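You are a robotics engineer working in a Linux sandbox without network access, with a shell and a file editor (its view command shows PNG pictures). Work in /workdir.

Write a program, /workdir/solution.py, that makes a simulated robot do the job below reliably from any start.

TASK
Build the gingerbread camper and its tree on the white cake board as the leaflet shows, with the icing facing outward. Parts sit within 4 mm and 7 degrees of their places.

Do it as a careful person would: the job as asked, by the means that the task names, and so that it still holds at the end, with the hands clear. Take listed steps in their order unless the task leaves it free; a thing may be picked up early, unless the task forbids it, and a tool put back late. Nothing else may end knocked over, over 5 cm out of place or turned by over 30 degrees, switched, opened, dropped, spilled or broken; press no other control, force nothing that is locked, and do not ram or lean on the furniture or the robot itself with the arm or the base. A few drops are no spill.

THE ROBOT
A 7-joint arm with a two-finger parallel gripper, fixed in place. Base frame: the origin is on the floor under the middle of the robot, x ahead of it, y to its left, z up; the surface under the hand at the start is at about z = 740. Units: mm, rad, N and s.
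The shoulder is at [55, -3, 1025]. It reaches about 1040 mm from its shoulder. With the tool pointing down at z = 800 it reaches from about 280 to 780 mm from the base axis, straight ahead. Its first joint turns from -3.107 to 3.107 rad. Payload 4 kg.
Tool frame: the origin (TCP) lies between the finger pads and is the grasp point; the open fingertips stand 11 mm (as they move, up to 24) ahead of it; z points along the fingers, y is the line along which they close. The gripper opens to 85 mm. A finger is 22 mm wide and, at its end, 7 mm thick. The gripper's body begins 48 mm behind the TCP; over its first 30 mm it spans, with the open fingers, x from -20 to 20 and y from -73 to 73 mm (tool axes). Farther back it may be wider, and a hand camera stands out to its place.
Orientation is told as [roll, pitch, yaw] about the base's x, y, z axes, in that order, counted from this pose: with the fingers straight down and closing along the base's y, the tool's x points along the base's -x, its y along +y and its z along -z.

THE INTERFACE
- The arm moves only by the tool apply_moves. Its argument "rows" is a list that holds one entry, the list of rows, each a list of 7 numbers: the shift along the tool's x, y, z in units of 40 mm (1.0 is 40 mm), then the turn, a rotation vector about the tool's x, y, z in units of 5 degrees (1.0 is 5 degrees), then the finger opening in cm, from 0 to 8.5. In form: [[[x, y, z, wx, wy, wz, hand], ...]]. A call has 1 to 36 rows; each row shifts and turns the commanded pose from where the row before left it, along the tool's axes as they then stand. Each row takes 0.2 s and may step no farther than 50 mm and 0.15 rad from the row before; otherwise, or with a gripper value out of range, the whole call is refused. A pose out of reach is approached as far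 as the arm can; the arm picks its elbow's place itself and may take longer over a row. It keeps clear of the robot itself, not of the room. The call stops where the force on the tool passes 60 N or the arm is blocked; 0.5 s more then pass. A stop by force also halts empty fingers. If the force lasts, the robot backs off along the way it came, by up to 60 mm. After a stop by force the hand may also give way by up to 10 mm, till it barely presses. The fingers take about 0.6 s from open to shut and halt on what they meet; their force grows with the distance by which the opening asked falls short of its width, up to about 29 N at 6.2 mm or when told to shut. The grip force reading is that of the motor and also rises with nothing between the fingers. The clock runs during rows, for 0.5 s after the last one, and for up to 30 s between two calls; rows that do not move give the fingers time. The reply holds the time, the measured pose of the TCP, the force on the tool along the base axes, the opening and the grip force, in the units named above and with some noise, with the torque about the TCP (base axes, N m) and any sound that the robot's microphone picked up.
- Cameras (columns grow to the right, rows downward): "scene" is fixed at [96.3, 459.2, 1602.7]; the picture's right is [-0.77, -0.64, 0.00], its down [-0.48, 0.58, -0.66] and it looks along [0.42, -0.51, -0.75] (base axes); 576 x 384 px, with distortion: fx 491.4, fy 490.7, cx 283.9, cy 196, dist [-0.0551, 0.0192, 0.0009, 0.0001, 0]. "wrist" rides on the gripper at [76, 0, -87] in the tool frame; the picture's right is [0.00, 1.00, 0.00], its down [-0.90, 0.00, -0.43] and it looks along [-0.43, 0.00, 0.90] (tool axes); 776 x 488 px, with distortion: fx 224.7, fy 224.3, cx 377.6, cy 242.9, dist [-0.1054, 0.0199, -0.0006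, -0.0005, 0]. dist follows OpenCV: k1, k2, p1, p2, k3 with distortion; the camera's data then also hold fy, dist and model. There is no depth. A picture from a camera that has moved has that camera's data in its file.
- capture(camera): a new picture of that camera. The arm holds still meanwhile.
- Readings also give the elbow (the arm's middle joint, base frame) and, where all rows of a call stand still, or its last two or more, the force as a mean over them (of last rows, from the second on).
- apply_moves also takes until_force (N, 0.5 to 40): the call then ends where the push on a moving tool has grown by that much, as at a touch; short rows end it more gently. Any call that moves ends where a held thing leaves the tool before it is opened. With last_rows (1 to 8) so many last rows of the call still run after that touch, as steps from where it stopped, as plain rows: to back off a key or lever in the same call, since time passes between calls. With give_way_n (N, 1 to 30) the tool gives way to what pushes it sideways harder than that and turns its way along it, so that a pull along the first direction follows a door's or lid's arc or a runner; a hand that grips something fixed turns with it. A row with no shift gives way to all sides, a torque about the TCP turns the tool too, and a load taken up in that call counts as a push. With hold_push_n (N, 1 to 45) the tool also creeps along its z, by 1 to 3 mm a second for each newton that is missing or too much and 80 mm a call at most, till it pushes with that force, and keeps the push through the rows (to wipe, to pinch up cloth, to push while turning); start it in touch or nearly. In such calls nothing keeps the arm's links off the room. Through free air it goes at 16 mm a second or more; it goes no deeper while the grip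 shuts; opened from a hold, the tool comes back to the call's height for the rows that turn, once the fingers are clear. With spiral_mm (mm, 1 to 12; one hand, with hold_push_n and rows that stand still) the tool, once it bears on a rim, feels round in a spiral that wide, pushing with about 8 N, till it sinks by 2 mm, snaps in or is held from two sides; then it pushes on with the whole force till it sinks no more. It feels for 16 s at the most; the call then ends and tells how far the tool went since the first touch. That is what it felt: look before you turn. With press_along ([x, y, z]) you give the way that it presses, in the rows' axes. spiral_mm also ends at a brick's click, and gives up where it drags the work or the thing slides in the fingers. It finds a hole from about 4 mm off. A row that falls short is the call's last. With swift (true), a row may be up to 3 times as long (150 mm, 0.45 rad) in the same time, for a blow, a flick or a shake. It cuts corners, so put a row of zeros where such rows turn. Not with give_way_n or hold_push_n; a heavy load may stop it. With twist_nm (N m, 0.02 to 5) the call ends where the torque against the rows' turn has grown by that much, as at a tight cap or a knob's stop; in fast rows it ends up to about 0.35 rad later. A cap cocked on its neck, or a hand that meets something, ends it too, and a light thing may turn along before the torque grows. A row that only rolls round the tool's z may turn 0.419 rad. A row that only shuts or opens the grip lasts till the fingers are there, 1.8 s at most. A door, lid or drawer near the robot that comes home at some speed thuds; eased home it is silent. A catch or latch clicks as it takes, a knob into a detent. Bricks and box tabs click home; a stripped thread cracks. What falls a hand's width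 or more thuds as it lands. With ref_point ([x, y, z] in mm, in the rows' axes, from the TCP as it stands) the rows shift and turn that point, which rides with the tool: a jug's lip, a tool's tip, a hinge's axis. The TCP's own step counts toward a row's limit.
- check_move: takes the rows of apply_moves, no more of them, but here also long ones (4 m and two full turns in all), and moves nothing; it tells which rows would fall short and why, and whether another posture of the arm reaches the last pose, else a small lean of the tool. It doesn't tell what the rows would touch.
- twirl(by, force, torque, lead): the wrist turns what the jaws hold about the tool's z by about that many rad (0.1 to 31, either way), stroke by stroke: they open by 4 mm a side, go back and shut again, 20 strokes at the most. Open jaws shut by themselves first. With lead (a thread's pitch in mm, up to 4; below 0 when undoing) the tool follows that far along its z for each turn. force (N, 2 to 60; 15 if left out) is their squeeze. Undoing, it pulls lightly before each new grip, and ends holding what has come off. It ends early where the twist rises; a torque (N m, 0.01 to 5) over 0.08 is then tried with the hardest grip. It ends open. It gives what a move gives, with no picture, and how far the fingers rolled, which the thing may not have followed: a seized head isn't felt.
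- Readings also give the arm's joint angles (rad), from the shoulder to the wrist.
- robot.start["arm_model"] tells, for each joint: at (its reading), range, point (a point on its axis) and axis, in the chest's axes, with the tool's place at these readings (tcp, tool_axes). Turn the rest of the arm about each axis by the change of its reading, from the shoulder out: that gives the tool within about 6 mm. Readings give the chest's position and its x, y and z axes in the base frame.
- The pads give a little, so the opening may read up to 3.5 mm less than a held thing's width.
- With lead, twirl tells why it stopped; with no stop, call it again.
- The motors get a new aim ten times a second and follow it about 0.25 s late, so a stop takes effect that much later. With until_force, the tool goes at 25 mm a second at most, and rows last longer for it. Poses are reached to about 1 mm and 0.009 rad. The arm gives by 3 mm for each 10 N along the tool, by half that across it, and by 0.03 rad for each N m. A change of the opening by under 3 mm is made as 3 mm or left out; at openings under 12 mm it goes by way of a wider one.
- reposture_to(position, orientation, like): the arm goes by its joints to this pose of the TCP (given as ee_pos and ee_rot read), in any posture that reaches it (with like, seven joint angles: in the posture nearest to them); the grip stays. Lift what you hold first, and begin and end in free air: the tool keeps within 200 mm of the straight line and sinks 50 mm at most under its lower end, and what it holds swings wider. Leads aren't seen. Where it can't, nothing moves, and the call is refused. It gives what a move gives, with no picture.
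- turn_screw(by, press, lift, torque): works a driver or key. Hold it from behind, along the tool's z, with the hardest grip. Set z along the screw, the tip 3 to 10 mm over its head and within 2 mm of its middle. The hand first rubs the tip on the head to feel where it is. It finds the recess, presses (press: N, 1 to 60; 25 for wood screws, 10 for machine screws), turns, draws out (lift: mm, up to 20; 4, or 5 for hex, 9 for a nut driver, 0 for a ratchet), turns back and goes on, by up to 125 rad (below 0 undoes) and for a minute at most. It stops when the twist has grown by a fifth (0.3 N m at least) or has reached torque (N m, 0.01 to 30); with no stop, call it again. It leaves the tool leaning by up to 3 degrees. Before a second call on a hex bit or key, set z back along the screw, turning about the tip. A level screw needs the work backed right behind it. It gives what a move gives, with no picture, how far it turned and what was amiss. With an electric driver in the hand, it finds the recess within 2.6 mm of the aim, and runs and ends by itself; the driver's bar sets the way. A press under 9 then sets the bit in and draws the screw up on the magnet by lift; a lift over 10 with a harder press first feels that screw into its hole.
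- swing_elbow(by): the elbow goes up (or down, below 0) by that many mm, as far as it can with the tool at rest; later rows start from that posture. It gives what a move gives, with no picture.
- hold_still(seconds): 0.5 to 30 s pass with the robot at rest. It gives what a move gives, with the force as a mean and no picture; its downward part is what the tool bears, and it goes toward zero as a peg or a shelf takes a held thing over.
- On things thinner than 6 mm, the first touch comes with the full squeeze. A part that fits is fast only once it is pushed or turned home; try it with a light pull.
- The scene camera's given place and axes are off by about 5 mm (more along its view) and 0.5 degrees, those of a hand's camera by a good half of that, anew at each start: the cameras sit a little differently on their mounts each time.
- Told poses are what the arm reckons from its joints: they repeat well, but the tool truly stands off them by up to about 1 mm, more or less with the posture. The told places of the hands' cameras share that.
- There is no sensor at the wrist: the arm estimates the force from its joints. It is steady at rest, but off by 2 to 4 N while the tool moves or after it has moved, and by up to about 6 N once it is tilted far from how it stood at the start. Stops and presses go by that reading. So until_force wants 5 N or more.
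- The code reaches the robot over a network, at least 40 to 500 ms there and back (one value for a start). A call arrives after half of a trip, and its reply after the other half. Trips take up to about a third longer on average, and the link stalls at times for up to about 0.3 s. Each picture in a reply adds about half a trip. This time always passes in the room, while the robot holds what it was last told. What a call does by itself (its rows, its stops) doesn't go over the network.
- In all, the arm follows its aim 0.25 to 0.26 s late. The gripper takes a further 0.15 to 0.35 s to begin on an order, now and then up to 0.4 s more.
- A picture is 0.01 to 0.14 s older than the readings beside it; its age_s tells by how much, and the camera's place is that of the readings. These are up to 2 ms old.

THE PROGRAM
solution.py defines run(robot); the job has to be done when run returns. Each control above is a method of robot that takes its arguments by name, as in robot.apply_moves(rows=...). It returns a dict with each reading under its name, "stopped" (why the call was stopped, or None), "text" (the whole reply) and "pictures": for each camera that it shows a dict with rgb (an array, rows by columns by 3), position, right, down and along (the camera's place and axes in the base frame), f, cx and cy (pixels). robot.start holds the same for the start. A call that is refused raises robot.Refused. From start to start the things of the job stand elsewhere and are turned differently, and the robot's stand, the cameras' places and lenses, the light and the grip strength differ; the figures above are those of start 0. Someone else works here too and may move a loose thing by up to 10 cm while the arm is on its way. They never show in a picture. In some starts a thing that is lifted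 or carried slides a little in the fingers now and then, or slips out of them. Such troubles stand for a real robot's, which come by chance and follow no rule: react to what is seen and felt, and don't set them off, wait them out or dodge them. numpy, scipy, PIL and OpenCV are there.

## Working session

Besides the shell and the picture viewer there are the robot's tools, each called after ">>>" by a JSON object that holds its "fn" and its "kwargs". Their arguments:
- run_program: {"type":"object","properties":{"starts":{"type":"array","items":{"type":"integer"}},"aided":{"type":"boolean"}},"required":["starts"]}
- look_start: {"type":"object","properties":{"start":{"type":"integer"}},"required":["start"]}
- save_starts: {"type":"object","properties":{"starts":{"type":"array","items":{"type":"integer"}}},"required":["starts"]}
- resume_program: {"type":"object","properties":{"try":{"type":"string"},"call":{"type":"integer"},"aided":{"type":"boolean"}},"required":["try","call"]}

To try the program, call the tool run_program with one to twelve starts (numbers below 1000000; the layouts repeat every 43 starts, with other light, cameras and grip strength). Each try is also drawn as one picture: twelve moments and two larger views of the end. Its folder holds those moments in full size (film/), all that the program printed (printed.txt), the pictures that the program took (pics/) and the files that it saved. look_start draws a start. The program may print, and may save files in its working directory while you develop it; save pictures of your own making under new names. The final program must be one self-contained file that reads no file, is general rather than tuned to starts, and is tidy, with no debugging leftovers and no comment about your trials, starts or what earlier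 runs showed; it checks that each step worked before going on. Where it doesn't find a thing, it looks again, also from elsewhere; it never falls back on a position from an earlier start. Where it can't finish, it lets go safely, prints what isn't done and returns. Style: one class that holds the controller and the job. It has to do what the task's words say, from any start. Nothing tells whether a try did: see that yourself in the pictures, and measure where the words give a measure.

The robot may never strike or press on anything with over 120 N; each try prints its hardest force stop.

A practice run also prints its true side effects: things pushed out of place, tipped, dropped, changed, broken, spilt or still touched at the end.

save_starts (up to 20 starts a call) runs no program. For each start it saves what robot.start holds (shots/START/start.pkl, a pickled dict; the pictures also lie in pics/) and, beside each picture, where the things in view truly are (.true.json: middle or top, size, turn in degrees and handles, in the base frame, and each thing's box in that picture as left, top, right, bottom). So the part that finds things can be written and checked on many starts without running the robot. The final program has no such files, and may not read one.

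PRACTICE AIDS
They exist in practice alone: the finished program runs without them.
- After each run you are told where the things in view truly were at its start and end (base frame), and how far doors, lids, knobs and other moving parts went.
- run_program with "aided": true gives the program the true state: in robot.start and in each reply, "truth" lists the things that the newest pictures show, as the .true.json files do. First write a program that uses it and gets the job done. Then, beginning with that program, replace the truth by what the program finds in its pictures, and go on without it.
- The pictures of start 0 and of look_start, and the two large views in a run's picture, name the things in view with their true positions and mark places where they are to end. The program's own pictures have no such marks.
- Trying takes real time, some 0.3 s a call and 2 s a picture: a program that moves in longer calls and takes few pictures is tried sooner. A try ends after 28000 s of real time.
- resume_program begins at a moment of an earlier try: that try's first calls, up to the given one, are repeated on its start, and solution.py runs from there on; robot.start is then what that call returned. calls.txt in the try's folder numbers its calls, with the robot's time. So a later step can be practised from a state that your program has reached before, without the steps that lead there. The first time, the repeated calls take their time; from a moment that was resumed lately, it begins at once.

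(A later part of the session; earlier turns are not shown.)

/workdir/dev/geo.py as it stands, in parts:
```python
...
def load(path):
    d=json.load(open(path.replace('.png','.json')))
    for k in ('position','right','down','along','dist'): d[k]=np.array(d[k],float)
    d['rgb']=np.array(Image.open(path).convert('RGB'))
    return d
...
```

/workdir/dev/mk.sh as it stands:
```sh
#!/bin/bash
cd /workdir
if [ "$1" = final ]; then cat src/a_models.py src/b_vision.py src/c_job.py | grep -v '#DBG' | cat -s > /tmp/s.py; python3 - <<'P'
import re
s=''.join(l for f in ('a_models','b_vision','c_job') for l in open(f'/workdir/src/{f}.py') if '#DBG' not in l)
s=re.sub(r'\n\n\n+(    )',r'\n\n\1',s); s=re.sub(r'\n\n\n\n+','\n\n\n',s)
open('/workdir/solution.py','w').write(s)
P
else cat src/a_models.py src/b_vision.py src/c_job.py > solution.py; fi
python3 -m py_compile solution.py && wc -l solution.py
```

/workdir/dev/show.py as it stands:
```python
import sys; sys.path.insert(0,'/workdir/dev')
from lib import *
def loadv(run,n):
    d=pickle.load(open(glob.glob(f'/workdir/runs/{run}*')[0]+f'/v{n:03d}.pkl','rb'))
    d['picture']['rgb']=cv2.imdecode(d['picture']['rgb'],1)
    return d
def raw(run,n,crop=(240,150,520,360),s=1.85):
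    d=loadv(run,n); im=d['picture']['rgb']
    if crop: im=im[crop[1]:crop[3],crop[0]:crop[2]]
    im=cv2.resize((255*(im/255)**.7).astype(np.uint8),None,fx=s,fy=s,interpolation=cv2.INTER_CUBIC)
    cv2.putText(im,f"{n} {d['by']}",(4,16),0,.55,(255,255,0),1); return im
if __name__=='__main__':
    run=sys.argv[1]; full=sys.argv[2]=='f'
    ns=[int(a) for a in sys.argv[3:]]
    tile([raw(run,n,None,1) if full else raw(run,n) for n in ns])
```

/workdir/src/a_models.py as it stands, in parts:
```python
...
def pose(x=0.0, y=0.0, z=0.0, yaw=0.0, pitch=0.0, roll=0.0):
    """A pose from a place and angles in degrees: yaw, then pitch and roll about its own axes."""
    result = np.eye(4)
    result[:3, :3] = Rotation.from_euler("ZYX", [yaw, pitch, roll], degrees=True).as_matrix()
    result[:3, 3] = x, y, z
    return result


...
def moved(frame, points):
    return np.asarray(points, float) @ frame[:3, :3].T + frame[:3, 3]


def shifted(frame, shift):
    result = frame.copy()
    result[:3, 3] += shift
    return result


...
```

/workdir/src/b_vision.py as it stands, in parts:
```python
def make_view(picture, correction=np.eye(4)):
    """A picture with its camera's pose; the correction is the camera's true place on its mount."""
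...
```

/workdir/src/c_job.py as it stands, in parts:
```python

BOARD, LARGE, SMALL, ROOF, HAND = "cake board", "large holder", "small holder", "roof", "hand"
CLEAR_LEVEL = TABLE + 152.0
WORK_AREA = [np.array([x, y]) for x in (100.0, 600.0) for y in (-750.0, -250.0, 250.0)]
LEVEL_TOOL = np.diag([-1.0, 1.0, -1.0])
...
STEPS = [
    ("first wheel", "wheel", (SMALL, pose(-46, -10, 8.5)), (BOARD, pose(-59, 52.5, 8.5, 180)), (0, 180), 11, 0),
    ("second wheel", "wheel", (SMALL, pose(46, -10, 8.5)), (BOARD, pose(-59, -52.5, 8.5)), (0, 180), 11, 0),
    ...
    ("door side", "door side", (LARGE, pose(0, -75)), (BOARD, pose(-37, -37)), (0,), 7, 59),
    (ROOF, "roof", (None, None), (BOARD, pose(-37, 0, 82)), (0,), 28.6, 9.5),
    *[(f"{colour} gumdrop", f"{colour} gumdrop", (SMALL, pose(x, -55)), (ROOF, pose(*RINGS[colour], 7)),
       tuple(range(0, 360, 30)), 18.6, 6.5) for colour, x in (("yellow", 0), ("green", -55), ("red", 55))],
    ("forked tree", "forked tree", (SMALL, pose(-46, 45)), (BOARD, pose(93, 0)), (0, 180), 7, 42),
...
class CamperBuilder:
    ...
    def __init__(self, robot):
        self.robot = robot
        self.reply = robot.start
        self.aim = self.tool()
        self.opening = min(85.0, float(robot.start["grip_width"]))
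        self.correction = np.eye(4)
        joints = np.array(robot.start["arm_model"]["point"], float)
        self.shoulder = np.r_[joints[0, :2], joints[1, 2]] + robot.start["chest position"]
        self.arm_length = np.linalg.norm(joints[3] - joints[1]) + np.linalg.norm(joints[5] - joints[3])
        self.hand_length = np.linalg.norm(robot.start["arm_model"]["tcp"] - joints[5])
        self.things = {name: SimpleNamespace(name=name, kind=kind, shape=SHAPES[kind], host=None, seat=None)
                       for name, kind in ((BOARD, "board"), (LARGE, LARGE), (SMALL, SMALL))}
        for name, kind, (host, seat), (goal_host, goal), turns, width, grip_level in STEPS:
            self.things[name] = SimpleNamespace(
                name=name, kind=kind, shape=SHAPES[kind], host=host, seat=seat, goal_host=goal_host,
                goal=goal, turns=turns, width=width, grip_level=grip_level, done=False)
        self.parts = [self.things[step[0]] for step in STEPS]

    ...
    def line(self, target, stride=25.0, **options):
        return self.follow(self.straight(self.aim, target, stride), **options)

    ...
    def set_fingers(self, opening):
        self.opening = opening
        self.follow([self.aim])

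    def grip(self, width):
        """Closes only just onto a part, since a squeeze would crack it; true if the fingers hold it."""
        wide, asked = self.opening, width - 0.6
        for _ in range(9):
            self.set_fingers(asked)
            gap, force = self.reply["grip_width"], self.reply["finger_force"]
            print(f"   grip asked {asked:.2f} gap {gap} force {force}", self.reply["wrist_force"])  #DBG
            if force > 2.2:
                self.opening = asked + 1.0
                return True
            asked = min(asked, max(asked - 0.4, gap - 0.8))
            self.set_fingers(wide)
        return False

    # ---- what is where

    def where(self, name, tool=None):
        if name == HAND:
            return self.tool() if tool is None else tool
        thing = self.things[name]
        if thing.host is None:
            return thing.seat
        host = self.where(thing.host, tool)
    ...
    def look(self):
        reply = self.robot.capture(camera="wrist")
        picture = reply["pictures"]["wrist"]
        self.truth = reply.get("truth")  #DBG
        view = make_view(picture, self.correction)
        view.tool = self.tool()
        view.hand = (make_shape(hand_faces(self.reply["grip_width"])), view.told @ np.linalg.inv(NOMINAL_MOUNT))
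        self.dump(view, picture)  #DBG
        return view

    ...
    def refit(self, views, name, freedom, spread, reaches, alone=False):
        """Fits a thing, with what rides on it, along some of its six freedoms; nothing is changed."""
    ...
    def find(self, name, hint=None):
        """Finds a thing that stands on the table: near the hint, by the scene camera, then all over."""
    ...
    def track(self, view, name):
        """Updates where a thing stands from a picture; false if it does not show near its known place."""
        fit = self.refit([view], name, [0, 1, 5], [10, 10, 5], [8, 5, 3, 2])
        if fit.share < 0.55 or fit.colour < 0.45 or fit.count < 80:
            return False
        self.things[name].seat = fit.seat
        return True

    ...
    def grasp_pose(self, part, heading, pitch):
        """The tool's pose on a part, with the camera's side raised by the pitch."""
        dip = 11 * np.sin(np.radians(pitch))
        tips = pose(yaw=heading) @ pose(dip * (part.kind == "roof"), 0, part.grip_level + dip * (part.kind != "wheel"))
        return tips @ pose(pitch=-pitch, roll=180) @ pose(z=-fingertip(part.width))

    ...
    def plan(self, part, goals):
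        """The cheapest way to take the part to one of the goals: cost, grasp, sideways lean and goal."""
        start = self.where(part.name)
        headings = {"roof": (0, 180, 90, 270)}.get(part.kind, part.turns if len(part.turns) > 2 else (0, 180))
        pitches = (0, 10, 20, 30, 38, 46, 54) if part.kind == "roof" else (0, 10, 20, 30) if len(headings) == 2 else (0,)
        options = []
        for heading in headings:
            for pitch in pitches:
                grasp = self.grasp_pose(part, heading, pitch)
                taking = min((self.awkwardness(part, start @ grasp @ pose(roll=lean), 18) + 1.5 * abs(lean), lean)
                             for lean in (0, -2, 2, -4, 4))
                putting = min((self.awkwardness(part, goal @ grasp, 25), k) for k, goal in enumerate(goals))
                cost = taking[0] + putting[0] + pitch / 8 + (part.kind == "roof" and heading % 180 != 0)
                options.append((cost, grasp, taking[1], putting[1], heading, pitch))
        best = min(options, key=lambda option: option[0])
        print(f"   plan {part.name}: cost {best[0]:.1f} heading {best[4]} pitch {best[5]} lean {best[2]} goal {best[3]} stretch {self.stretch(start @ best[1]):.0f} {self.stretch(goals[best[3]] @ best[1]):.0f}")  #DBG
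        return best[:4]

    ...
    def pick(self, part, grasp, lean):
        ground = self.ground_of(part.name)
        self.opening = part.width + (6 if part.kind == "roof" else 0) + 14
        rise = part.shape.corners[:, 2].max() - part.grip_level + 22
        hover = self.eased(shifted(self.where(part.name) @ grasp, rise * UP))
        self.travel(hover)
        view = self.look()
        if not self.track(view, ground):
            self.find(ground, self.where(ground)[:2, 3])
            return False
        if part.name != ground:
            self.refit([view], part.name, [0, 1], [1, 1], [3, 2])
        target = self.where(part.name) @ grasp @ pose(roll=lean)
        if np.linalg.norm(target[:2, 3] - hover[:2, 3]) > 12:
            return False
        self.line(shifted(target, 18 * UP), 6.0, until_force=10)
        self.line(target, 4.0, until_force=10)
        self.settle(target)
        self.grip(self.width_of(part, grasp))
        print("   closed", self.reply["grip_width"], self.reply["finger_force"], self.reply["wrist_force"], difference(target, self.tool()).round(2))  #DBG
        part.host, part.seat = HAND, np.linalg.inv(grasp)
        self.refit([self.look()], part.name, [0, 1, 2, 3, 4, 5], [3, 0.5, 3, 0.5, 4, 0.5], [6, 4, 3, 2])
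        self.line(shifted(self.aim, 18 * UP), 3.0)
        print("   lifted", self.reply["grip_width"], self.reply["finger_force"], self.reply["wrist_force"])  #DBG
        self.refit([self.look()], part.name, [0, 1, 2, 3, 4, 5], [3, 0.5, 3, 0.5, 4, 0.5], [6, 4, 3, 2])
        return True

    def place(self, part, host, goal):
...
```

View /workdir/runs/014_start0/film.png

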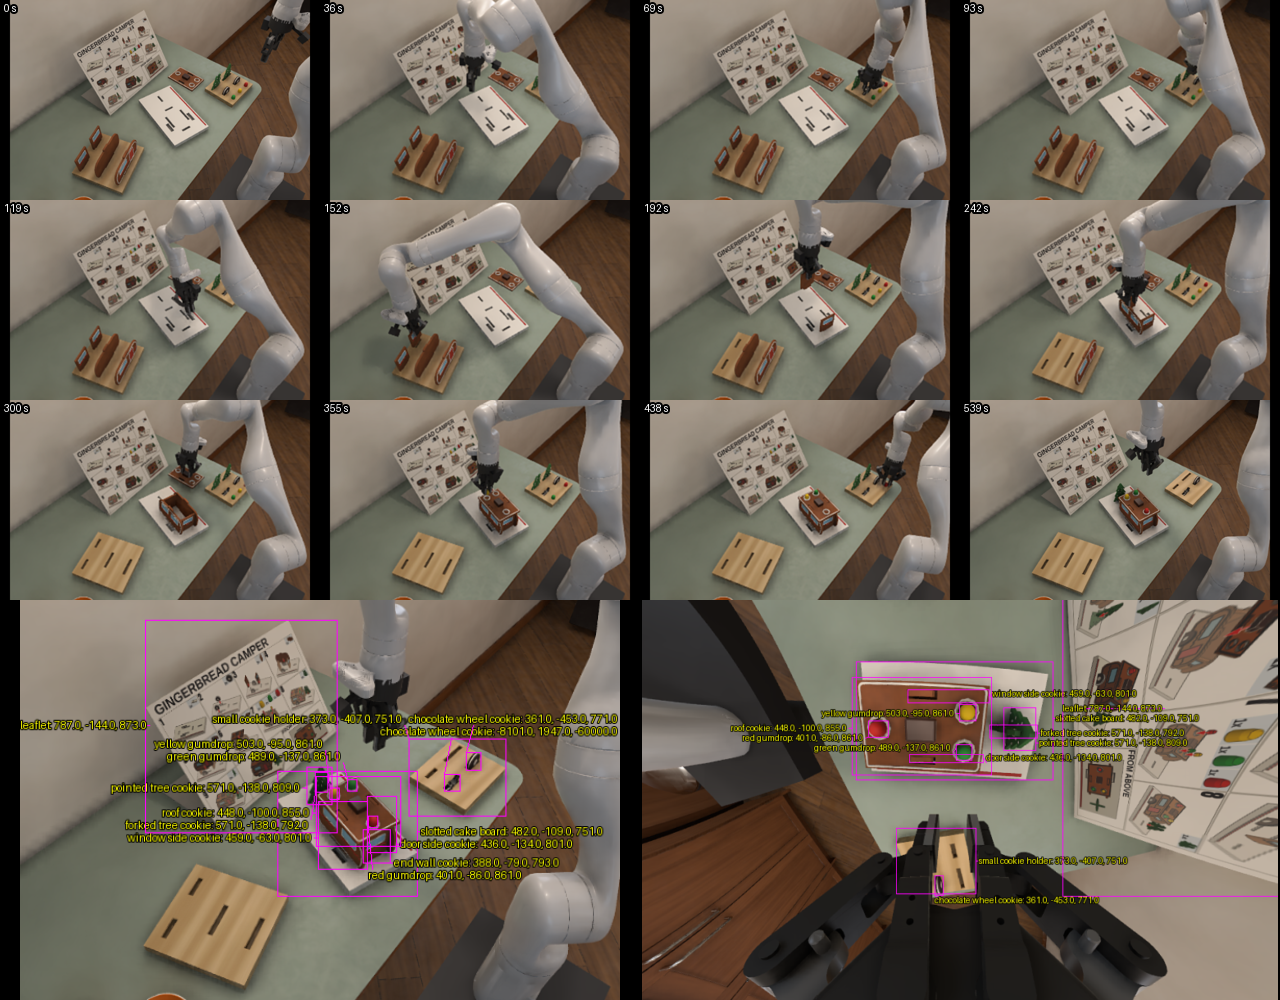

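```bash
cd /workdir; python3 - <<'E'
import sys; sys.path.insert(0,'dev')
from show import *
for n in (36,37,38):
    d=loadv('014',n); print(d['by'],d['reply']['ee_pos']); 
    for t in d['truth'] or []: print('  ',t)
E
grep -E "fit (rear|front|window|door|roof|yellow)" runs/014_start0/printed.txt | cut -c1-150
```

```text
place [506.1, -117.7, 829.0]
   {'name': 'slotted cake board', 'centre': [482.0, -109.0, 751.0], 'size': [280.0, 170.0, 22.0], 'yaw': -18.0, 'tilt': 0, 'foot_top_z': [740.0, 762.0]}
   {'name': 'door side cookie', 'centre': [454.0, 194.0, 801.0], 'size': [164.0, 7.0, 103.0], 'yaw': -72.0, 'tilt': 0, 'foot_top_z': [750.0, 853.0]}
   {'name': 'window side cookie', 'centre': [525.0, 218.0, 801.0], 'size': [164.0, 7.0, 103.0], 'yaw': 108.0, 'tilt': 0, 'foot_top_z': [750.0, 853.0]}
   {'name': 'end wall cookie', 'centre': [506.0, -118.0, 794.0], 'size': [64.0, 7.0, 87.0], 'yaw': 72.0, 'tilt': 1, 'foot_top_z': [750.0, 838.0]}
   {'name': 'chocolate wheel cookie', 'centre': [-8101.0, 1947.0, -60000.0], 'size': [44.0, 44.0, 11.0], 'yaw': -94.0, 'tilt': 93, 'foot_top_z': [-60022.0, -59978.0]}
   {'name': 'end wall cookie', 'centre': [388.0, -79.0, 793.0], 'size': [64.0, 7.0, 87.0], 'yaw': -108.0, 'tilt': 0, 'foot_top_z': [750.0, 837.0]}
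   {'name': 'chocolate wheel cookie', 'centre': [361.0, -453.0, 771.0], 'size': [44.0, 44.0, 11.0], 'yaw': -93.0, 'tilt': 90, 'foot_top_z': [744.0, 799.0]}
   {'name': 'roof cookie', 'centre': [569.0, -335.0, 751.0], 'size': [146.0, 100.0, 23.0], 'yaw': 179.0, 'tilt': 0, 'foot_top_z': [740.0, 763.0]}
   {'name': 'red gumdrop', 'centre': [315.0, -458.0, 772.0], 'size': [18.0, 18.0, 20.0], 'yaw': -93.0, 'tilt': 0, 'foot_top_z': [762.0, 781.0]}
   {'name': 'green gumdrop', 'centre': [321.0, -349.0, 772.0], 'size': [18.0, 18.0, 20.0], 'yaw': -93.0, 'tilt': 0, 'foot_top_z': [762.0, 781.0]}
   {'name': 'yellow gumdrop', 'centre': [318.0, -404.0, 772.0], 'size': [18.0, 18.0, 20.0], 'yaw': -93.0, 'tilt': 0, 'foot_top_z': [762.0, 781.0]}
   {'name': 'forked tree cookie', 'centre': [420.0, -364.0, 792.0], 'size': [68.0, 7.0, 84.0], 'yaw': -93.0, 'tilt': 0, 'foot_top_z': [750.0, 834.0]}
   {'name': 'pointed tree cookie', 'centre': [415.0, -455.0, 796.0], 'size': [68.0, 7.0, 94.0], 'yaw': -93.0, 'tilt': 0, 'foot_top_z': [749.0, 843.0]}
   {'name': 'leaflet', 'centre': [787.0, -144.0, 873.0], 'size': [420.0, 193.0, 265.0], 'yaw': -89.0, 'tilt': 0, 'foot_top_z': [740.0, 1005.0]}
   {'name': 'small cookie holder', 'centre': [373.0, -407.0, 751.0], 'size': [180.0, 150.0, 22.0], 'yaw': -93.0, 'tilt': 0, 'foot_top_z': [740.0, 762.0]}
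   {'name': 'large cookie holder', 'centre': [525.0, 218.0, 751.0], 'size': [190.0, 200.0, 22.0], 'yaw': -72.0, 'tilt': 0, 'foot_top_z': [740.0, 762.0]}
place [507.1, -117.8, 883.1]
   {'name': 'slotted cake board', 'centre': [482.0, -109.0, 751.0], 'size': [280.0, 170.0, 22.0], 'yaw': -18.0, 'tilt': 0, 'foot_top_z': [740.0, 762.0]}
   {'name': 'door side cookie', 'centre': [454.0, 194.0, 801.0], 'size': [164.0, 7.0, 103.0], 'yaw': -72.0, 'tilt': 0, 'foot_top_z': [750.0, 853.0]}
   {'name': 'window side cookie', 'centre': [525.0, 218.0, 801.0], 'size': [164.0, 7.0, 103.0], 'yaw': 108.0, 'tilt': 0, 'foot_top_z': [750.0, 853.0]}
   {'name': 'end wall cookie', 'centre': [506.0, -118.0, 793.0], 'size': [64.0, 7.0, 87.0], 'yaw': 72.0, 'tilt': 0, 'foot_top_z': [750.0, 837.0]}
   {'name': 'chocolate wheel cookie', 'centre': [-8101.0, 1947.0, -60000.0], 'size': [44.0, 44.0, 11.0], 'yaw': -94.0, 'tilt': 93, 'foot_top_z': [-60022.0, -59978.0]}
   {'name': 'end wall cookie', 'centre': [388.0, -79.0, 793.0], 'size': [64.0, 7.0, 87.0], 'yaw': -108.0, 'tilt': 0, 'foot_top_z': [750.0, 837.0]}
   {'name': 'chocolate wheel cookie', 'centre': [361.0, -453.0, 771.0], 'size': [44.0, 44.0, 11.0], 'yaw': -93.0, 'tilt': 90, 'foot_top_z': [744.0, 799.0]}
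   {'name': 'roof cookie', 'centre': [569.0, -335.0, 751.0], 'size': [146.0, 100.0, 23.0], 'yaw': 179.0, 'tilt': 0, 'foot_top_z': [740.0, 763.0]}
   {'name': 'red gumdrop', 'centre': [315.0, -458.0, 772.0], 'size': [18.0, 18.0, 20.0], 'yaw': -93.0, 'tilt': 0, 'foot_top_z': [762.0, 781.0]}
   {'name': 'green gumdrop', 'centre': [321.0, -349.0, 772.0], 'size': [18.0, 18.0, 20.0], 'yaw': -93.0, 'tilt': 0, 'foot_top_z': [762.0, 781.0]}
   {'name': 'yellow gumdrop', 'centre': [318.0, -404.0, 772.0], 'size': [18.0, 18.0, 20.0], 'yaw': -93.0, 'tilt': 0, 'foot_top_z': [762.0, 781.0]}
   {'name': 'forked tree cookie', 'centre': [420.0, -364.0, 792.0], 'size': [68.0, 7.0, 84.0], 'yaw': -93.0, 'tilt': 0, 'foot_top_z': [750.0, 834.0]}
   {'name': 'pointed tree cookie', 'centre': [415.0, -455.0, 796.0], 'size': [68.0, 7.0, 94.0], 'yaw': -93.0, 'tilt': 0, 'foot_top_z': [749.0, 843.0]}
   {'name': 'leaflet', 'centre': [787.0, -144.0, 873.0], 'size': [420.0, 193.0, 265.0], 'yaw': -89.0, 'tilt': 0, 'foot_top_z': [740.0, 1005.0]}
   {'name': 'small cookie holder', 'centre': [373.0, -407.0, 751.0], 'size': [180.0, 150.0, 22.0], 'yaw': -93.0, 'tilt': 0, 'foot_top_z': [740.0, 762.0]}
   {'name': 'large cookie holder', 'centre': [525.0, 218.0, 751.0], 'size': [190.0, 200.0, 22.0], 'yaw': -72.0, 'tilt': 0, 'foot_top_z': [740.0, 762.0]}
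pick [525.8, 217.5, 898.5]
   {'name': 'slotted cake board', 'centre': [482.0, -109.0, 751.0], 'size': [280.0, 170.0, 22.0], 'yaw': -18.0, 'tilt': 0, 'foot_top_z': [740.0, 762.0]}
   {'name': 'door side cookie', 'centre': [454.0, 194.0, 801.0], 'size': [164.0, 7.0, 103.0], 'yaw': -72.0, 'tilt': 0, 'foot_top_z': [750.0, 853.0]}
   {'name': 'window side cookie', 'centre': [525.0, 218.0, 801.0], 'size': [164.0, 7.0, 103.0], 'yaw': 108.0, 'tilt': 0, 'foot_top_z': [750.0, 853.0]}
   {'name': 'end wall cookie', 'centre': [506.0, -118.0, 793.0], 'size': [64.0, 7.0, 87.0], 'yaw': 72.0, 'tilt': 0, 'foot_top_z': [750.0, 837.0]}
   {'name': 'chocolate wheel cookie', 'centre': [-8101.0, 1947.0, -60000.0], 'size': [44.0, 44.0, 11.0], 'yaw': -94.0, 'tilt': 93, 'foot_top_z': [-60022.0, -59978.0]}
   {'name': 'end wall cookie', 'centre': [388.0, -79.0, 793.0], 'size': [64.0, 7.0, 87.0], 'yaw': -108.0, 'tilt': 0, 'foot_top_z': [750.0, 837.0]}
   {'name': 'chocolate wheel cookie', 'centre': [361.0, -453.0, 771.0], 'size': [44.0, 44.0, 11.0], 'yaw': -93.0, 'tilt': 90, 'foot_top_z': [744.0, 799.0]}
   {'name': 'roof cookie', 'centre': [569.0, -335.0, 751.0], 'size': [146.0, 100.0, 23.0], 'yaw': 179.0, 'tilt': 0, 'foot_top_z': [740.0, 763.0]}
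   {'name': 'red gumdrop', 'centre': [315.0, -458.0, 772.0], 'size': [18.0, 18.0, 20.0], 'yaw': -93.0, 'tilt': 0, 'foot_top_z': [762.0, 781.0]}
   {'name': 'green gumdrop', 'centre': [321.0, -349.0, 772.0], 'size': [18.0, 18.0, 20.0], 'yaw': -93.0, 'tilt': 0, 'foot_top_z': [762.0, 781.0]}
   {'name': 'yellow gumdrop', 'centre': [318.0, -404.0, 772.0], 'size': [18.0, 18.0, 20.0], 'yaw': -93.0, 'tilt': 0, 'foot_top_z': [762.0, 781.0]}
   {'name': 'forked tree cookie', 'centre': [420.0, -364.0, 792.0], 'size': [68.0, 7.0, 84.0], 'yaw': -93.0, 'tilt': 0, 'foot_top_z': [750.0, 834.0]}
   {'name': 'pointed tree cookie', 'centre': [415.0, -455.0, 796.0], 'size': [68.0, 7.0, 94.0], 'yaw': -93.0, 'tilt': 0, 'foot_top_z': [749.0, 843.0]}
   {'name': 'large cookie holder', 'centre': [525.0, 218.0, 751.0], 'size': [190.0, 200.0, 22.0], 'yaw': -72.0, 'tilt': 0, 'foot_top_z': [740.0, 762.0]}
   {'name': 'camping bowl', 'centre': [445.0, 410.0, 764.0], 'size': [102.0, 102.0, 48.0], 'yaw': -90.0, 'tilt': 0, 'foot_top_z': [740.0, 788.0]}
   {'name': 'camping bowl', 'centre': [545.0, 515.0, 764.0], 'size': [102.0, 102.0, 48.0], 'yaw': -90.0, 'tilt': 0, 'foot_top_z': [740.0, 788.0]}
   v24 fit rear wall: [-0.21  0.09] +-[0.29 0.11] share 0.91 n 86 colour 0.85 area 1118
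   v25 fit rear wall: [ 0.57  0.02 -0.98 -0.26 -0.75  0.04] +-[0.56 0.27 0.58 0.23 0.34 0.35] share 0.82 n 50 colour 0.72 area 2064
   v26 fit rear wall: [ 0.81  0.1  -1.2  -0.31 -0.88 -0.06] +-[0.62 0.3  0.6  0.25 0.39 0.45] share 0.73 n 43 colour 0.69 area 2079
   v27 fit rear wall: [ 0.85  0.01 -1.16 -0.23 -0.8  -0.01] +-[0.5  0.29 0.57 0.22 0.31 0.44] share 1.00 n 60 colour 0.65 area 2068
   v28 fit rear wall: [ 0.99  0.18 -1.49 -0.27 -0.78 -0.09] +-[0.52 0.3  0.63 0.26 0.32 0.45] share 0.93 n 56 colour 0.66 area 2066
   v29 fit rear wall: [ 0.11  0.25 -0.93 -0.31 -0.15 -0.14] +-[0.6  0.3  0.63 0.27 0.38 0.45] share 0.76 n 43 colour 0.66 area 2058
   v30 fit rear wall: [ 0.55 -0.05 -1.61  0.02  0.03  0.04] +-[0.62 0.43 1.03 0.35 0.45 0.33] share 1.00 n 94 colour 0.76 area 1114
   v31 fit front wall: [-0.19 -0.08] +-[0.28 0.13] share 0.78 n 74 colour 0.91 area 1103
   v32 fit front wall: [ 0.73  0.19 -0.97 -0.31 -0.68 -0.1 ] +-[0.5  0.29 0.59 0.22 0.36 0.44] share 0.80 n 48 colour 0.73 area 2068
   v33 fit front wall: [ 0.64 -0.1   1.87  0.24 -6.08  0.06] +-[0.47 0.3  0.6  0.25 0.43 0.45] share 0.77 n 47 colour 0.70 area 2174
   v34 fit front wall: [ 0.12 -0.3  -0.68 -0.3  -0.9   0.25] +-[0.51 0.27 0.62 0.23 0.33 0.35] share 1.00 n 61 colour 0.68 area 2076
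   v35 fit front wall: [ 0.05 -0.11 -0.78 -0.3  -0.81  0.06] +-[0.5  0.29 0.6  0.25 0.3  0.44] share 0.98 n 59 colour 0.69 area 2093
   v36 fit front wall: [ 0.7  -0.22 -0.66  0.07 -1.04  0.12] +-[0.5  0.3  0.58 0.25 0.31 0.45] share 0.91 n 53 colour 0.69 area 2045
   v37 fit front wall: [-0.16 -0.14 -0.96 -0.17 -0.47  0.06] +-[0.62 0.44 1.05 0.35 0.5  0.35] share 1.00 n 94 colour 0.79 area 1097
   v38 fit window side: [0.02 0.17] +-[0.42 0.1 ] share 0.87 n 122 colour 0.91 area 2008
   v39 fit window side: [ 0.67  0.1  -1.37 -0.14 -1.38 -0.09] +-[1.32 0.39 2.11 0.26 1.58 0.15] share 0.77 n 73 colour 0.86 area 3542
   v40 fit window side: [ 1.11  0.08 -1.34 -0.17 -1.49 -0.19] +-[0.47 0.4  0.59 0.27 0.47 0.17] share 0.82 n 74 colour 0.86 area 3562
   v41 fit window side: [ 0.3   0.26 -0.82 -0.38 -1.14 -0.18] +-[1.69 0.43 2.06 0.3  1.74 0.28] share 0.62 n 53 colour 0.83 area 3597
   v42 fit window side: [-0.47  0.15 -0.78 -0.22  0.73 -0.11] +-[1.36 0.38 1.64 0.27 1.51 0.12] share 0.87 n 76 colour 0.83 area 3552
   v43 fit window side: [ 0.2   0.16 -0.03 -0.23  0.08 -0.16] +-[0.48 0.39 0.43 0.28 0.36 0.15] share 0.88 n 72 colour 0.82 area 3569
   v44 fit window side: [-0.62  0.55 -1.29 -0.08 -0.11  0.07] +-[1.49 1.16 2.08 0.8  1.33 0.15] share 0.91 n 118 colour 0.86 area 1947
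   v45 fit door side: [0.82 0.01] +-[0.31 0.1 ] share 0.85 n 119 colour 0.91 area 1989
   v46 fit door side: [ 0.11  0.11  0.04 -0.12  1.02 -0.11] +-[0.52 0.39 0.43 0.28 0.33 0.11] share 0.83 n 70 colour 0.86 area 3649
   v47 fit door side: [-0.68  0.02 -0.5  -0.    1.11 -0.13] +-[0.43 0.38 0.4  0.27 0.3  0.11] share 0.94 n 83 colour 0.86 area 3573
   v48 fit door side: [ 0.64 -0.25 -0.9   0.37  0.88 -0.3 ] +-[1.68 0.4  1.97 0.29 1.7  0.18] share 0.70 n 56 colour 0.84 area 3583
   v49 fit door side: [-0.39 -0.14 -1.56  0.23  0.86 -0.2 ] +-[1.38 0.4  2.22 0.28 1.64 0.19] share 0.67 n 59 colour 0.84 area 3529
   v50 fit door side: [-0.85 -0.06 -1.78  0.1   1.13 -0.12] +-[1.37 0.39 2.25 0.28 1.64 0.16] share 0.67 n 60 colour 0.84 area 3539
   v51 fit door side: [-0.34 -0.04 -1.02  0.14  1.15  0.12] +-[0.58 0.97 0.82 0.68 0.49 0.15] share 0.73 n 102 colour 0.86 area 2018
   v52 fit roof: [0.18 0.28 0.03] +-[0.07 0.06 0.09] share 0.80 n 577 colour 0.77 area 19933
   v53 fit roof: [ 0.29 -0.57  0.01  0.24  0.25 -0.28] +-[0.12 0.08 0.13 0.17 0.25 0.11] share 0.81 n 518 colour 0.75 area 24344
   v54 fit roof: [ 0.16 -0.91  0.21  0.32  0.39 -0.28] +-[0.13 0.08 0.13 0.17 0.27 0.11] share 0.79 n 508 colour 0.75 area 24380
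   v55 fit roof: [ 0.41 -1.28  0.44  0.32 -0.6  -0.03] +-[0.12 0.09 0.14 0.17 0.26 0.12] share 0.80 n 498 colour 0.69 area 24399
   v56 fit roof: [ 0.86 -1.83  0.62  0.38 -0.15 -0.23] +-[0.11 0.08 0.13 0.17 0.25 0.11] share 0.80 n 498 colour 0.71 area 24231
   v57 fit roof: [ 0.19 -1.65  0.39 -0.02 -0.31  0.16] +-[0.12 0.09 0.14 0.19 0.27 0.12] share 0.78 n 449 colour 0.74 area 23242
   v58 fit roof: [ 1.39 -1.46  0.04  0.1  -0.23  0.06] +-[0.1  0.11 0.18 0.25 0.27 0.12] share 0.78 n 498 colour 0.76 area 18710
   v59 fit yellow gumdrop: [-0.51  0.3 ] +-[0.28 0.25] share 0.57 n 39 colour 0.96 area 569
   v60 fit yellow gumdrop: [ 1.28 -0.13  0.55  0.02 -0.68 -0.01] +-[1.06 0.42 1.61 0.49 2.71 0.5 ] share 0.62 n 18 colour 0.61 area 883
   v61 fit yellow gumdrop: [ 0.53 -0.03 -0.24 -0.01  0.08 -0.01] +-[1.03 0.42 1.34 0.49 2.98 0.5 ] share 0.43 n 13 colour 0.66 area 852
   v62 fit roof: [ 1.07  0.35 -0.9 ] +-[0.09 0.16 0.16] share 0.75 n 348 colour 0.77 area 9021
   v62 fit yellow gumdrop: [ 0.06 -0.04  0.34 -0.    1.46  0.01] +-[0.84 0.44 1.41 0.49 2.21 0.5 ] share 0.56 n 18 colour 0.69 area 851
   v63 fit roof: [ 0.31 -0.73  0.35] +-[0.09 0.16 0.15] share 0.74 n 300 colour 0.77 area 9159
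   v63 fit yellow gumdrop: [ 0.46 -0.19  1.47  0.03  0.98 -0.  ] +-[0.83 0.44 1.44 0.49 3.21 0.5 ] share 0.57 n 14 colour 0.68 area 875
   v64 fit yellow gumdrop: [ 0.75 -0.1   0.7   0.03 -0.05 -0.  ] +-[1.4  0.45 1.38 0.49 3.3  0.5 ] share 0.54 n 12 colour 0.54 area 838
   v65 fit yellow gumdrop: [ 0.37 -0.77  0.24  0.29  0.1   0.03] +-[1.44 1.07 2.56 2.57 2.78 2.9 ] share 0.24 n 10 colour 0.92 area 541
   v69 fit roof: [ 0.35 -0.88  0.28] +-[0.1  0.15 0.16] share 0.73 n 317 colour 0.74 area 8720
   v70 fit roof: [ 0.18 -0.64  0.32] +-[0.1  0.17 0.18] share 0.70 n 256 colour 0.78 area 9455
   v76 fit roof: [ 0.05 -0.03 -0.03] +-[0.07 0.06 0.07] share 0.80 n 607 colour 0.81 area 30457
   v77 fit roof: [-0.09 -0.12  0.06] +-[0.06 0.06 0.07] share 0.78 n 587 colour 0.80 area 39100
```

```bash
cd /workdir; python3 - <<'E'
p='src/c_job.py'; s=open(p).read()
s=s.replace('(0, 180), 11, 0)','(0, 180), 44, -6)')
s=s.replace('(0,), 28.6, 9.5)','(0,), 28, 9.5)').replace('30)), 18.6, 6.5)','30)), 16.3, 6.5)')
a=s.index('        wide, asked = self.opening'); b=s.index('    # ---- what is where')
s=s[:a]+'''        wide, gap = self.opening, width + 1.0
        for _ in range(9):
            asked = gap - 0.6
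            self.set_fingers(asked)
            gap, force = min(gap, self.reply["grip_width"]), self.reply["finger_force"]
            print(f"   grip asked {asked:.2f} gap {self.reply['grip_width']} force {force}", self.reply["wrist_force"])  #DBG
            if force > 2.0:
                self.opening = asked + 1.0
                return True
            self.set_fingers(wide)
        return False

'''+s[b:]
s=s.replace('{"roof": (0, 180, 90, 270)}','{"roof": (0, 180, 90, 270), "wheel": (90, 270)}')
s=s.replace('dip * (part.kind != "wheel")','dip')
s=s.replace('(0, -2, 2, -4, 4)','(0, -1.5, 1.5)')
s=s.replace('''        picture = reply["pictures"]["wrist"]
''','''        picture = reply["pictures"]["wrist"]
        self.reply = reply
''')
s=s.replace('view.tool = self.tool()','view.tool = view.told @ np.linalg.inv(self.mount)')
s=s.replace('''        self.correction = np.eye(4)
''','''        self.correction = np.eye(4)
        self.mount = np.linalg.inv(self.aim) @ make_view(robot.start["pictures"]["wrist"]).told
''')
s=s.replace('''        self.refit([self.look()], part.name, [0, 1, 2, 3, 4, 5], [3, 0.5, 3, 0.5, 4, 0.5], [6, 4, 3, 2])
        self.line(shifted(self.aim''','''        self.refit([self.look()], part.name, [0, 1, 2, 3, 4, 5], [3, 0.5, 3, 0.5, 4, 0.5], [6, 4, 3, 2])
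        self.line(shifted(self.aim''')
s=s.replace('''            self.track(view, ground)
            if host''','''            if not self.track(view, ground):
                self.find(ground, self.where(ground)[:2, 3])
                return self.place(part, host, goal)
            if host''')
open(p,'w').write(s)
E
dev/mk.sh
cat > dev/tl.py <<'E'
import sys; sys.path.insert(0,'/workdir/dev')
from show import *
run=sys.argv[1]
n=1; last={}
d0=glob.glob(f'/workdir/runs/{run}*')[0]
while os.path.exists(d0+f'/v{n:03d}.pkl'):
    d=pickle.load(open(d0+f'/v{n:03d}.pkl','rb')); r=d['reply']
    tool=pose(*r['ee_pos']); tool[:3,:3]=Rotation.from_euler('xyz',r['ee_rot']).as_matrix()@LEVEL_TOOL
    held=[k for k,(h,s) in d['state'].items() if h=='hand']
    out=[]
    for t in d['truth'] or []:
        c=np.array(t['centre']); nm=t['name']
        loc=moved(np.linalg.inv(tool),c)
        if held and np.linalg.norm(loc[:2])<16 and -5<loc[2]<70 and not any(w in nm for w in ('holder','board')):
            out.append(f"[{nm[:12]} inhand {loc.round(1)} tilt {t['tilt']}]"); 
        if any(w in nm for w in ('holder','board','leaf','bowl')) or (nm.startswith('roof') and c[2]<760):
            key=nm if 'bowl' not in nm else None
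            if key and key in last and (np.linalg.norm(c-last[key][0])>2.5 or abs(t['yaw']-last[key][1])%360>1.5): out.append(f"MOVED {nm} {last[key]} -> {c} {t['yaw']}")
            if key: last[key]=(c,t['yaw'])
    if out and (len(sys.argv)>2 or 'MOVED' in str(out)): print(n,r['t'],d['by'],held,r['finger_force'],*out)
    n+=1
E
```

```text
944 solution.py
```

>>> {"fn": "run_program", "kwargs": {"starts": [0,2,3,4], "aided": true}}

```text
start 0: the program crashed; ended at 17 s after 3 calls; force stops 0; side effects: none; picture: runs/015_start0/film.png
truly, at the start (base frame, mm): slotted cake board middle [482.0, -109.0, 751.0], turned -18.0 degrees; door side cookie middle [454.0, 194.0, 801.0], turned -72.0 degrees; window side cookie middle [525.0, 218.0, 801.0], turned 108.0 degrees; end wall cookie middle [581.0, 287.0, 793.0], turned -72.0 degrees; chocolate wheel cookie middle [365.0, -360.0, 771.0], turned -93.0 degrees; end wall cookie middle [611.0, 196.0, 793.0], turned -72.0 degrees; chocolate wheel cookie middle [360.0, -452.0, 771.0], turned -93.0 degrees; roof cookie middle [569.0, -335.0, 751.0], turned 179.0 degrees; red gumdrop middle [314.0, -458.0, 772.0], turned -93.0 degrees; green gumdrop middle [321.0, -349.0, 772.0], turned -93.0 degrees; yellow gumdrop middle [318.0, -404.0, 772.0], turned -93.0 degrees; forked tree cookie middle [420.0, -364.0, 792.0], turned -93.0 degrees; pointed tree cookie middle [415.0, -456.0, 796.0], turned -93.0 degrees; small cookie holder middle [373.0, -407.0, 751.0], turned -93.0 degrees
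truly, at the end (base frame, mm): slotted cake board middle [482.0, -109.0, 751.0], turned -18.0 degrees; door side cookie middle [454.0, 194.0, 801.0], turned -72.0 degrees; window side cookie middle [525.0, 218.0, 801.0], turned 108.0 degrees; end wall cookie middle [581.0, 287.0, 793.0], turned -72.0 degrees; chocolate wheel cookie middle [365.0, -360.0, 771.0], turned -93.0 degrees; end wall cookie middle [611.0, 196.0, 793.0], turned -72.0 degrees; chocolate wheel cookie middle [360.0, -452.0, 771.0], turned -93.0 degrees; roof cookie middle [569.0, -335.0, 751.0], turned 179.0 degrees; red gumdrop middle [314.0, -458.0, 772.0], turned -93.0 degrees; green gumdrop middle [321.0, -349.0, 772.0], turned -93.0 degrees; yellow gumdrop middle [318.0, -404.0, 772.0], turned -93.0 degrees; forked tree cookie middle [420.0, -364.0, 792.0], turned -93.0 degrees; pointed tree cookie middle [415.0, -456.0, 796.0], turned -93.0 degrees; leaflet middle [787.0, -144.0, 873.0], turned -89.0 degrees; small cookie holder middle [373.0, -407.0, 751.0], turned -93.0 degrees; large cookie holder middle [525.0, 218.0, 751.0], turned -72.0 degrees
   search cake board: [ 489.8 -104.8  762.     0.     0.   -17.5] merit 0.84
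   search large holder: [529.4 220.6 762.    0.    0.  -71.1] merit 0.61
   search small holder: [ 382.1 -401.3  762.    -0.    -0.   -93. ] merit 0.62
   search roof: [ 576.8 -328.5  740.     0.     0.   179.5] merit 0.47
Traceback (most recent call last):
  File "solution.py", line 944, in run
    CamperBuilder(robot).build()
    ~~~~~~~~~~~~~~~~~~~~~~~~~~^^
  File "solution.py", line 933, in build
    self.find(name, guess[:2, 3] if merit > 0.2 else None)
    ~~~~~~~~~^^^^^^^^^^^^^^^^^^^^^^^^^^^^^^^^^^^^^^^^^^^^^
  File "solution.py", line 784, in find
    guess, merit = self.search(self.look(), name, [spot], 0.7 * height)
                               ~~~~~~~~~^^
  File "solution.py", line 700, in look
    view.hand = (make_shape(hand_faces(self.reply["grip_width"])), view.told @ np.linalg.inv(NOMINAL_MOUNT))
                                       ~~~~~~~~~~^^^^^^^^^^^^^^
KeyError: 'grip_width'

start 2: the program crashed; ended at 16 s after 2 calls; force stops 0; side effects: none; picture: runs/015_start2/film.png
truly, at the start (base frame, mm): slotted cake board middle [521.0, -448.0, 751.0], turned -143.0 degrees; door side cookie middle [608.0, -79.0, 801.0], turned -140.0 degrees; window side cookie middle [656.0, -137.0, 801.0], turned 40.0 degrees; end wall cookie middle [742.0, -163.0, 793.0], turned -140.0 degrees; chocolate wheel cookie middle [277.0, -545.0, 771.0], turned -127.0 degrees; end wall cookie middle [668.0, -225.0, 793.0], turned -140.0 degrees; chocolate wheel cookie middle [221.0, -619.0, 771.0], turned -127.0 degrees; roof cookie middle [375.0, -306.0, 751.0], turned -174.0 degrees; red gumdrop middle [180.0, -599.0, 772.0], turned -127.0 degrees; green gumdrop middle [246.0, -511.0, 772.0], turned -127.0 degrees; yellow gumdrop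 middle [213.0, -555.0, 772.0], turned -127.0 degrees; forked tree cookie middle [321.0, -578.0, 792.0], turned -127.0 degrees; pointed tree cookie middle [265.0, -652.0, 796.0], turned -127.0 degrees; small cookie holder middle [257.0, -588.0, 751.0], turned -127.0 degrees
truly, at the end (base frame, mm): slotted cake board middle [521.0, -448.0, 751.0], turned -143.0 degrees; door side cookie middle [608.0, -79.0, 801.0], turned -140.0 degrees; window side cookie middle [656.0, -137.0, 801.0], turned 40.0 degrees; end wall cookie middle [742.0, -163.0, 793.0], turned -140.0 degrees; chocolate wheel cookie middle [277.0, -545.0, 771.0], turned -127.0 degrees; end wall cookie middle [668.0, -225.0, 793.0], turned -140.0 degrees; chocolate wheel cookie middle [221.0, -619.0, 771.0], turned -127.0 degrees; roof cookie middle [375.0, -306.0, 751.0], turned -174.0 degrees; red gumdrop middle [180.0, -599.0, 772.0], turned -127.0 degrees; green gumdrop middle [246.0, -511.0, 772.0], turned -127.0 degrees; yellow gumdrop middle [213.0, -555.0, 772.0], turned -127.0 degrees; forked tree cookie middle [321.0, -578.0, 792.0], turned -127.0 degrees; pointed tree cookie middle [265.0, -652.0, 796.0], turned -127.0 degrees; leaflet middle [700.0, -650.0, 873.0], turned -128.0 degrees; small cookie holder middle [257.0, -588.0, 751.0], turned -127.0 degrees; large cookie holder middle [656.0, -137.0, 751.0], turned -140.0 degrees
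   search cake board: [ 519.7 -434.3  762.    -0.    -0.  -142.2] merit 0.84
   search large holder: [ 650.1 -121.5  762.    -0.    -0.  -139. ] merit 0.41
   search small holder: [ 257.5 -577.6  762.    -0.    -0.  -126.3] merit 0.64
   search roof: [ 370.8 -295.3  740.    -0.    -0.  -174.2] merit 0.46
Traceback (most recent call last):
  File "solution.py", line 944, in run
    CamperBuilder(robot).build()
    ~~~~~~~~~~~~~~~~~~~~~~~~~~^^
  File "solution.py", line 933, in build
    self.find(name, guess[:2, 3] if merit > 0.2 else None)
    ~~~~~~~~~^^^^^^^^^^^^^^^^^^^^^^^^^^^^^^^^^^^^^^^^^^^^^
  File "solution.py", line 784, in find
    guess, merit = self.search(self.look(), name, [spot], 0.7 * height)
                               ~~~~~~~~~^^
  File "solution.py", line 700, in look
    view.hand = (make_shape(hand_faces(self.reply["grip_width"])), view.told @ np.linalg.inv(NOMINAL_MOUNT))
                                       ~~~~~~~~~~^^^^^^^^^^^^^^
KeyError: 'grip_width'

start 3: the program crashed; ended at 16 s after 2 calls; force stops 0; side effects: none; picture: runs/015_start3/film.png
truly, at the start (base frame, mm): slotted cake board middle [350.0, -362.0, 751.0], turned -25.0 degrees; door side cookie middle [519.0, -175.0, 801.0], turned -134.0 degrees; window side cookie middle [573.0, -227.0, 801.0], turned 46.0 degrees; end wall cookie middle [660.0, -245.0, 793.0], turned -134.0 degrees; chocolate wheel cookie middle [67.0, -507.0, 771.0], turned -129.0 degrees; end wall cookie middle [593.0, -314.0, 793.0], turned -134.0 degrees; chocolate wheel cookie middle [9.0, -578.0, 771.0], turned -129.0 degrees; roof cookie middle [227.0, -627.0, 751.0], turned -166.0 degrees; red gumdrop middle [-32.0, -557.0, 772.0], turned -129.0 degrees; green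 gumdrop middle [37.0, -472.0, 772.0], turned -129.0 degrees; yellow gumdrop middle [3.0, -514.0, 772.0], turned -129.0 degrees; forked tree cookie middle [109.0, -541.0, 792.0], turned -129.0 degrees; pointed tree cookie middle [52.0, -613.0, 796.0], turned -129.0 degrees; small cookie holder middle [46.0, -549.0, 751.0], turned -129.0 degrees
truly, at the end (base frame, mm): slotted cake board middle [350.0, -362.0, 751.0], turned -25.0 degrees; door side cookie middle [519.0, -175.0, 801.0], turned -134.0 degrees; window side cookie middle [573.0, -227.0, 801.0], turned 46.0 degrees; end wall cookie middle [660.0, -245.0, 793.0], turned -134.0 degrees; chocolate wheel cookie middle [67.0, -507.0, 771.0], turned -129.0 degrees; end wall cookie middle [593.0, -314.0, 793.0], turned -134.0 degrees; chocolate wheel cookie middle [9.0, -578.0, 771.0], turned -129.0 degrees; roof cookie middle [227.0, -627.0, 751.0], turned -166.0 degrees; red gumdrop middle [-32.0, -557.0, 772.0], turned -129.0 degrees; green gumdrop middle [37.0, -472.0, 772.0], turned -129.0 degrees; yellow gumdrop middle [3.0, -514.0, 772.0], turned -129.0 degrees; forked tree cookie middle [109.0, -541.0, 792.0], turned -129.0 degrees; pointed tree cookie middle [52.0, -613.0, 796.0], turned -129.0 degrees; leaflet middle [602.0, -522.0, 873.0], turned -139.0 degrees; small cookie holder middle [46.0, -549.0, 751.0], turned -129.0 degrees; large cookie holder middle [573.0, -227.0, 751.0], turned -134.0 degrees
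   search cake board: [ 353.2 -363.8  762.     0.     0.   -26.2] merit 0.80
   search large holder: [ 576.4 -232.3  762.    -0.    -0.  -134.6] merit 0.55
   search small holder: [  47.1 -545.7  762.    -0.    -0.  -129.3] merit 0.63
   search roof: [ 227.5 -626.9  740.    -0.    -0.  -166.6] merit 0.44
Traceback (most recent call last):
  File "solution.py", line 944, in run
    CamperBuilder(robot).build()
    ~~~~~~~~~~~~~~~~~~~~~~~~~~^^
  File "solution.py", line 933, in build
    self.find(name, guess[:2, 3] if merit > 0.2 else None)
    ~~~~~~~~~^^^^^^^^^^^^^^^^^^^^^^^^^^^^^^^^^^^^^^^^^^^^^
  File "solution.py", line 784, in find
    guess, merit = self.search(self.look(), name, [spot], 0.7 * height)
                               ~~~~~~~~~^^
  File "solution.py", line 700, in look
    view.hand = (make_shape(hand_faces(self.reply["grip_width"])), view.told @ np.linalg.inv(NOMINAL_MOUNT))
                                       ~~~~~~~~~~^^^^^^^^^^^^^^
KeyError: 'grip_width'

start 4: the program crashed; ended at 18 s after 3 calls; force stops 0; side effects: none; picture: runs/015_start4/film.png
truly, at the start (base frame, mm): slotted cake board middle [500.0, -84.0, 751.0], turned -82.0 degrees; door side cookie middle [430.0, 212.0, 801.0], turned -77.0 degrees; window side cookie middle [503.0, 229.0, 801.0], turned 103.0 degrees; end wall cookie middle [565.0, 293.0, 793.0], turned -77.0 degrees; chocolate wheel cookie middle [360.0, -340.0, 771.0], turned -86.0 degrees; end wall cookie middle [587.0, 199.0, 793.0], turned -77.0 degrees; chocolate wheel cookie middle [367.0, -432.0, 771.0], turned -86.0 degrees; roof cookie middle [563.0, -352.0, 751.0], turned 2.0 degrees; red gumdrop middle [323.0, -445.0, 772.0], turned -86.0 degrees; green gumdrop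 middle [315.0, -335.0, 772.0], turned -86.0 degrees; yellow gumdrop middle [319.0, -390.0, 772.0], turned -86.0 degrees; forked tree cookie middle [415.0, -336.0, 792.0], turned -86.0 degrees; pointed tree cookie middle [422.0, -428.0, 796.0], turned -86.0 degrees; leaflet middle [793.0, -2.0, 873.0], turned -90.0 degrees; large cookie holder middle [503.0, 229.0, 751.0], turned -77.0 degrees
truly, at the end (base frame, mm): slotted cake board middle [500.0, -84.0, 751.0], turned -82.0 degrees; door side cookie middle [430.0, 212.0, 801.0], turned -77.0 degrees; window side cookie middle [503.0, 229.0, 801.0], turned 103.0 degrees; end wall cookie middle [565.0, 293.0, 793.0], turned -77.0 degrees; chocolate wheel cookie middle [360.0, -340.0, 771.0], turned -86.0 degrees; end wall cookie middle [587.0, 199.0, 793.0], turned -77.0 degrees; chocolate wheel cookie middle [367.0, -432.0, 771.0], turned -86.0 degrees; roof cookie middle [563.0, -352.0, 751.0], turned 2.0 degrees; red gumdrop middle [323.0, -445.0, 772.0], turned -86.0 degrees; green gumdrop middle [315.0, -335.0, 772.0], turned -86.0 degrees; yellow gumdrop middle [319.0, -390.0, 772.0], turned -86.0 degrees; forked tree cookie middle [415.0, -336.0, 792.0], turned -86.0 degrees; pointed tree cookie middle [422.0, -428.0, 796.0], turned -86.0 degrees; small cookie holder middle [374.0, -385.0, 751.0], turned -86.0 degrees; leaflet middle [793.0, -2.0, 873.0], turned -90.0 degrees; large cookie holder middle [503.0, 229.0, 751.0], turned -77.0 degrees
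   search cake board: [501.6 -75.6 762.    0.    0.  -81.6] merit 0.81
   search large holder: [502.8 238.8 762.    0.    0.  -76.8] merit 0.48
   search small holder: [ 376.1 -380.7  762.     0.     0.   -85.1] merit 0.69
   search roof: [ 566.1 -346.5  740.     0.     0.     2.6] merit 0.53
Traceback (most recent call last):
  File "solution.py", line 944, in run
    CamperBuilder(robot).build()
    ~~~~~~~~~~~~~~~~~~~~~~~~~~^^
  File "solution.py", line 933, in build
    self.find(name, guess[:2, 3] if merit > 0.2 else None)
    ~~~~~~~~~^^^^^^^^^^^^^^^^^^^^^^^^^^^^^^^^^^^^^^^^^^^^^
  File "solution.py", line 784, in find
    guess, merit = self.search(self.look(), name, [spot], 0.7 * height)
                               ~~~~~~~~~^^
  File "solution.py", line 700, in look
    view.hand = (make_shape(hand_faces(self.reply["grip_width"])), view.told @ np.linalg.inv(NOMINAL_MOUNT))
                                       ~~~~~~~~~~^^^^^^^^^^^^^^
KeyError: 'grip_width'
```

```bash
cd /workdir; python3 - <<'E'
p='src/c_job.py'; s=open(p).read()
s=s.replace('''        self.reply = reply
''','')
s=s.replace('''

BOARD, LARGE''','''
def log(*words): print(*words, file=open("log.txt", "a"))  #DBG

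BOARD, LARGE''',1)
import re
s='\n'.join(l.replace('print(','log(') if '#DBG' in l and 'def log' not in l else l for l in s.split('\n'))
open(p,'w').write(s)
E
dev/mk.sh
```

```text
944 solution.py
```

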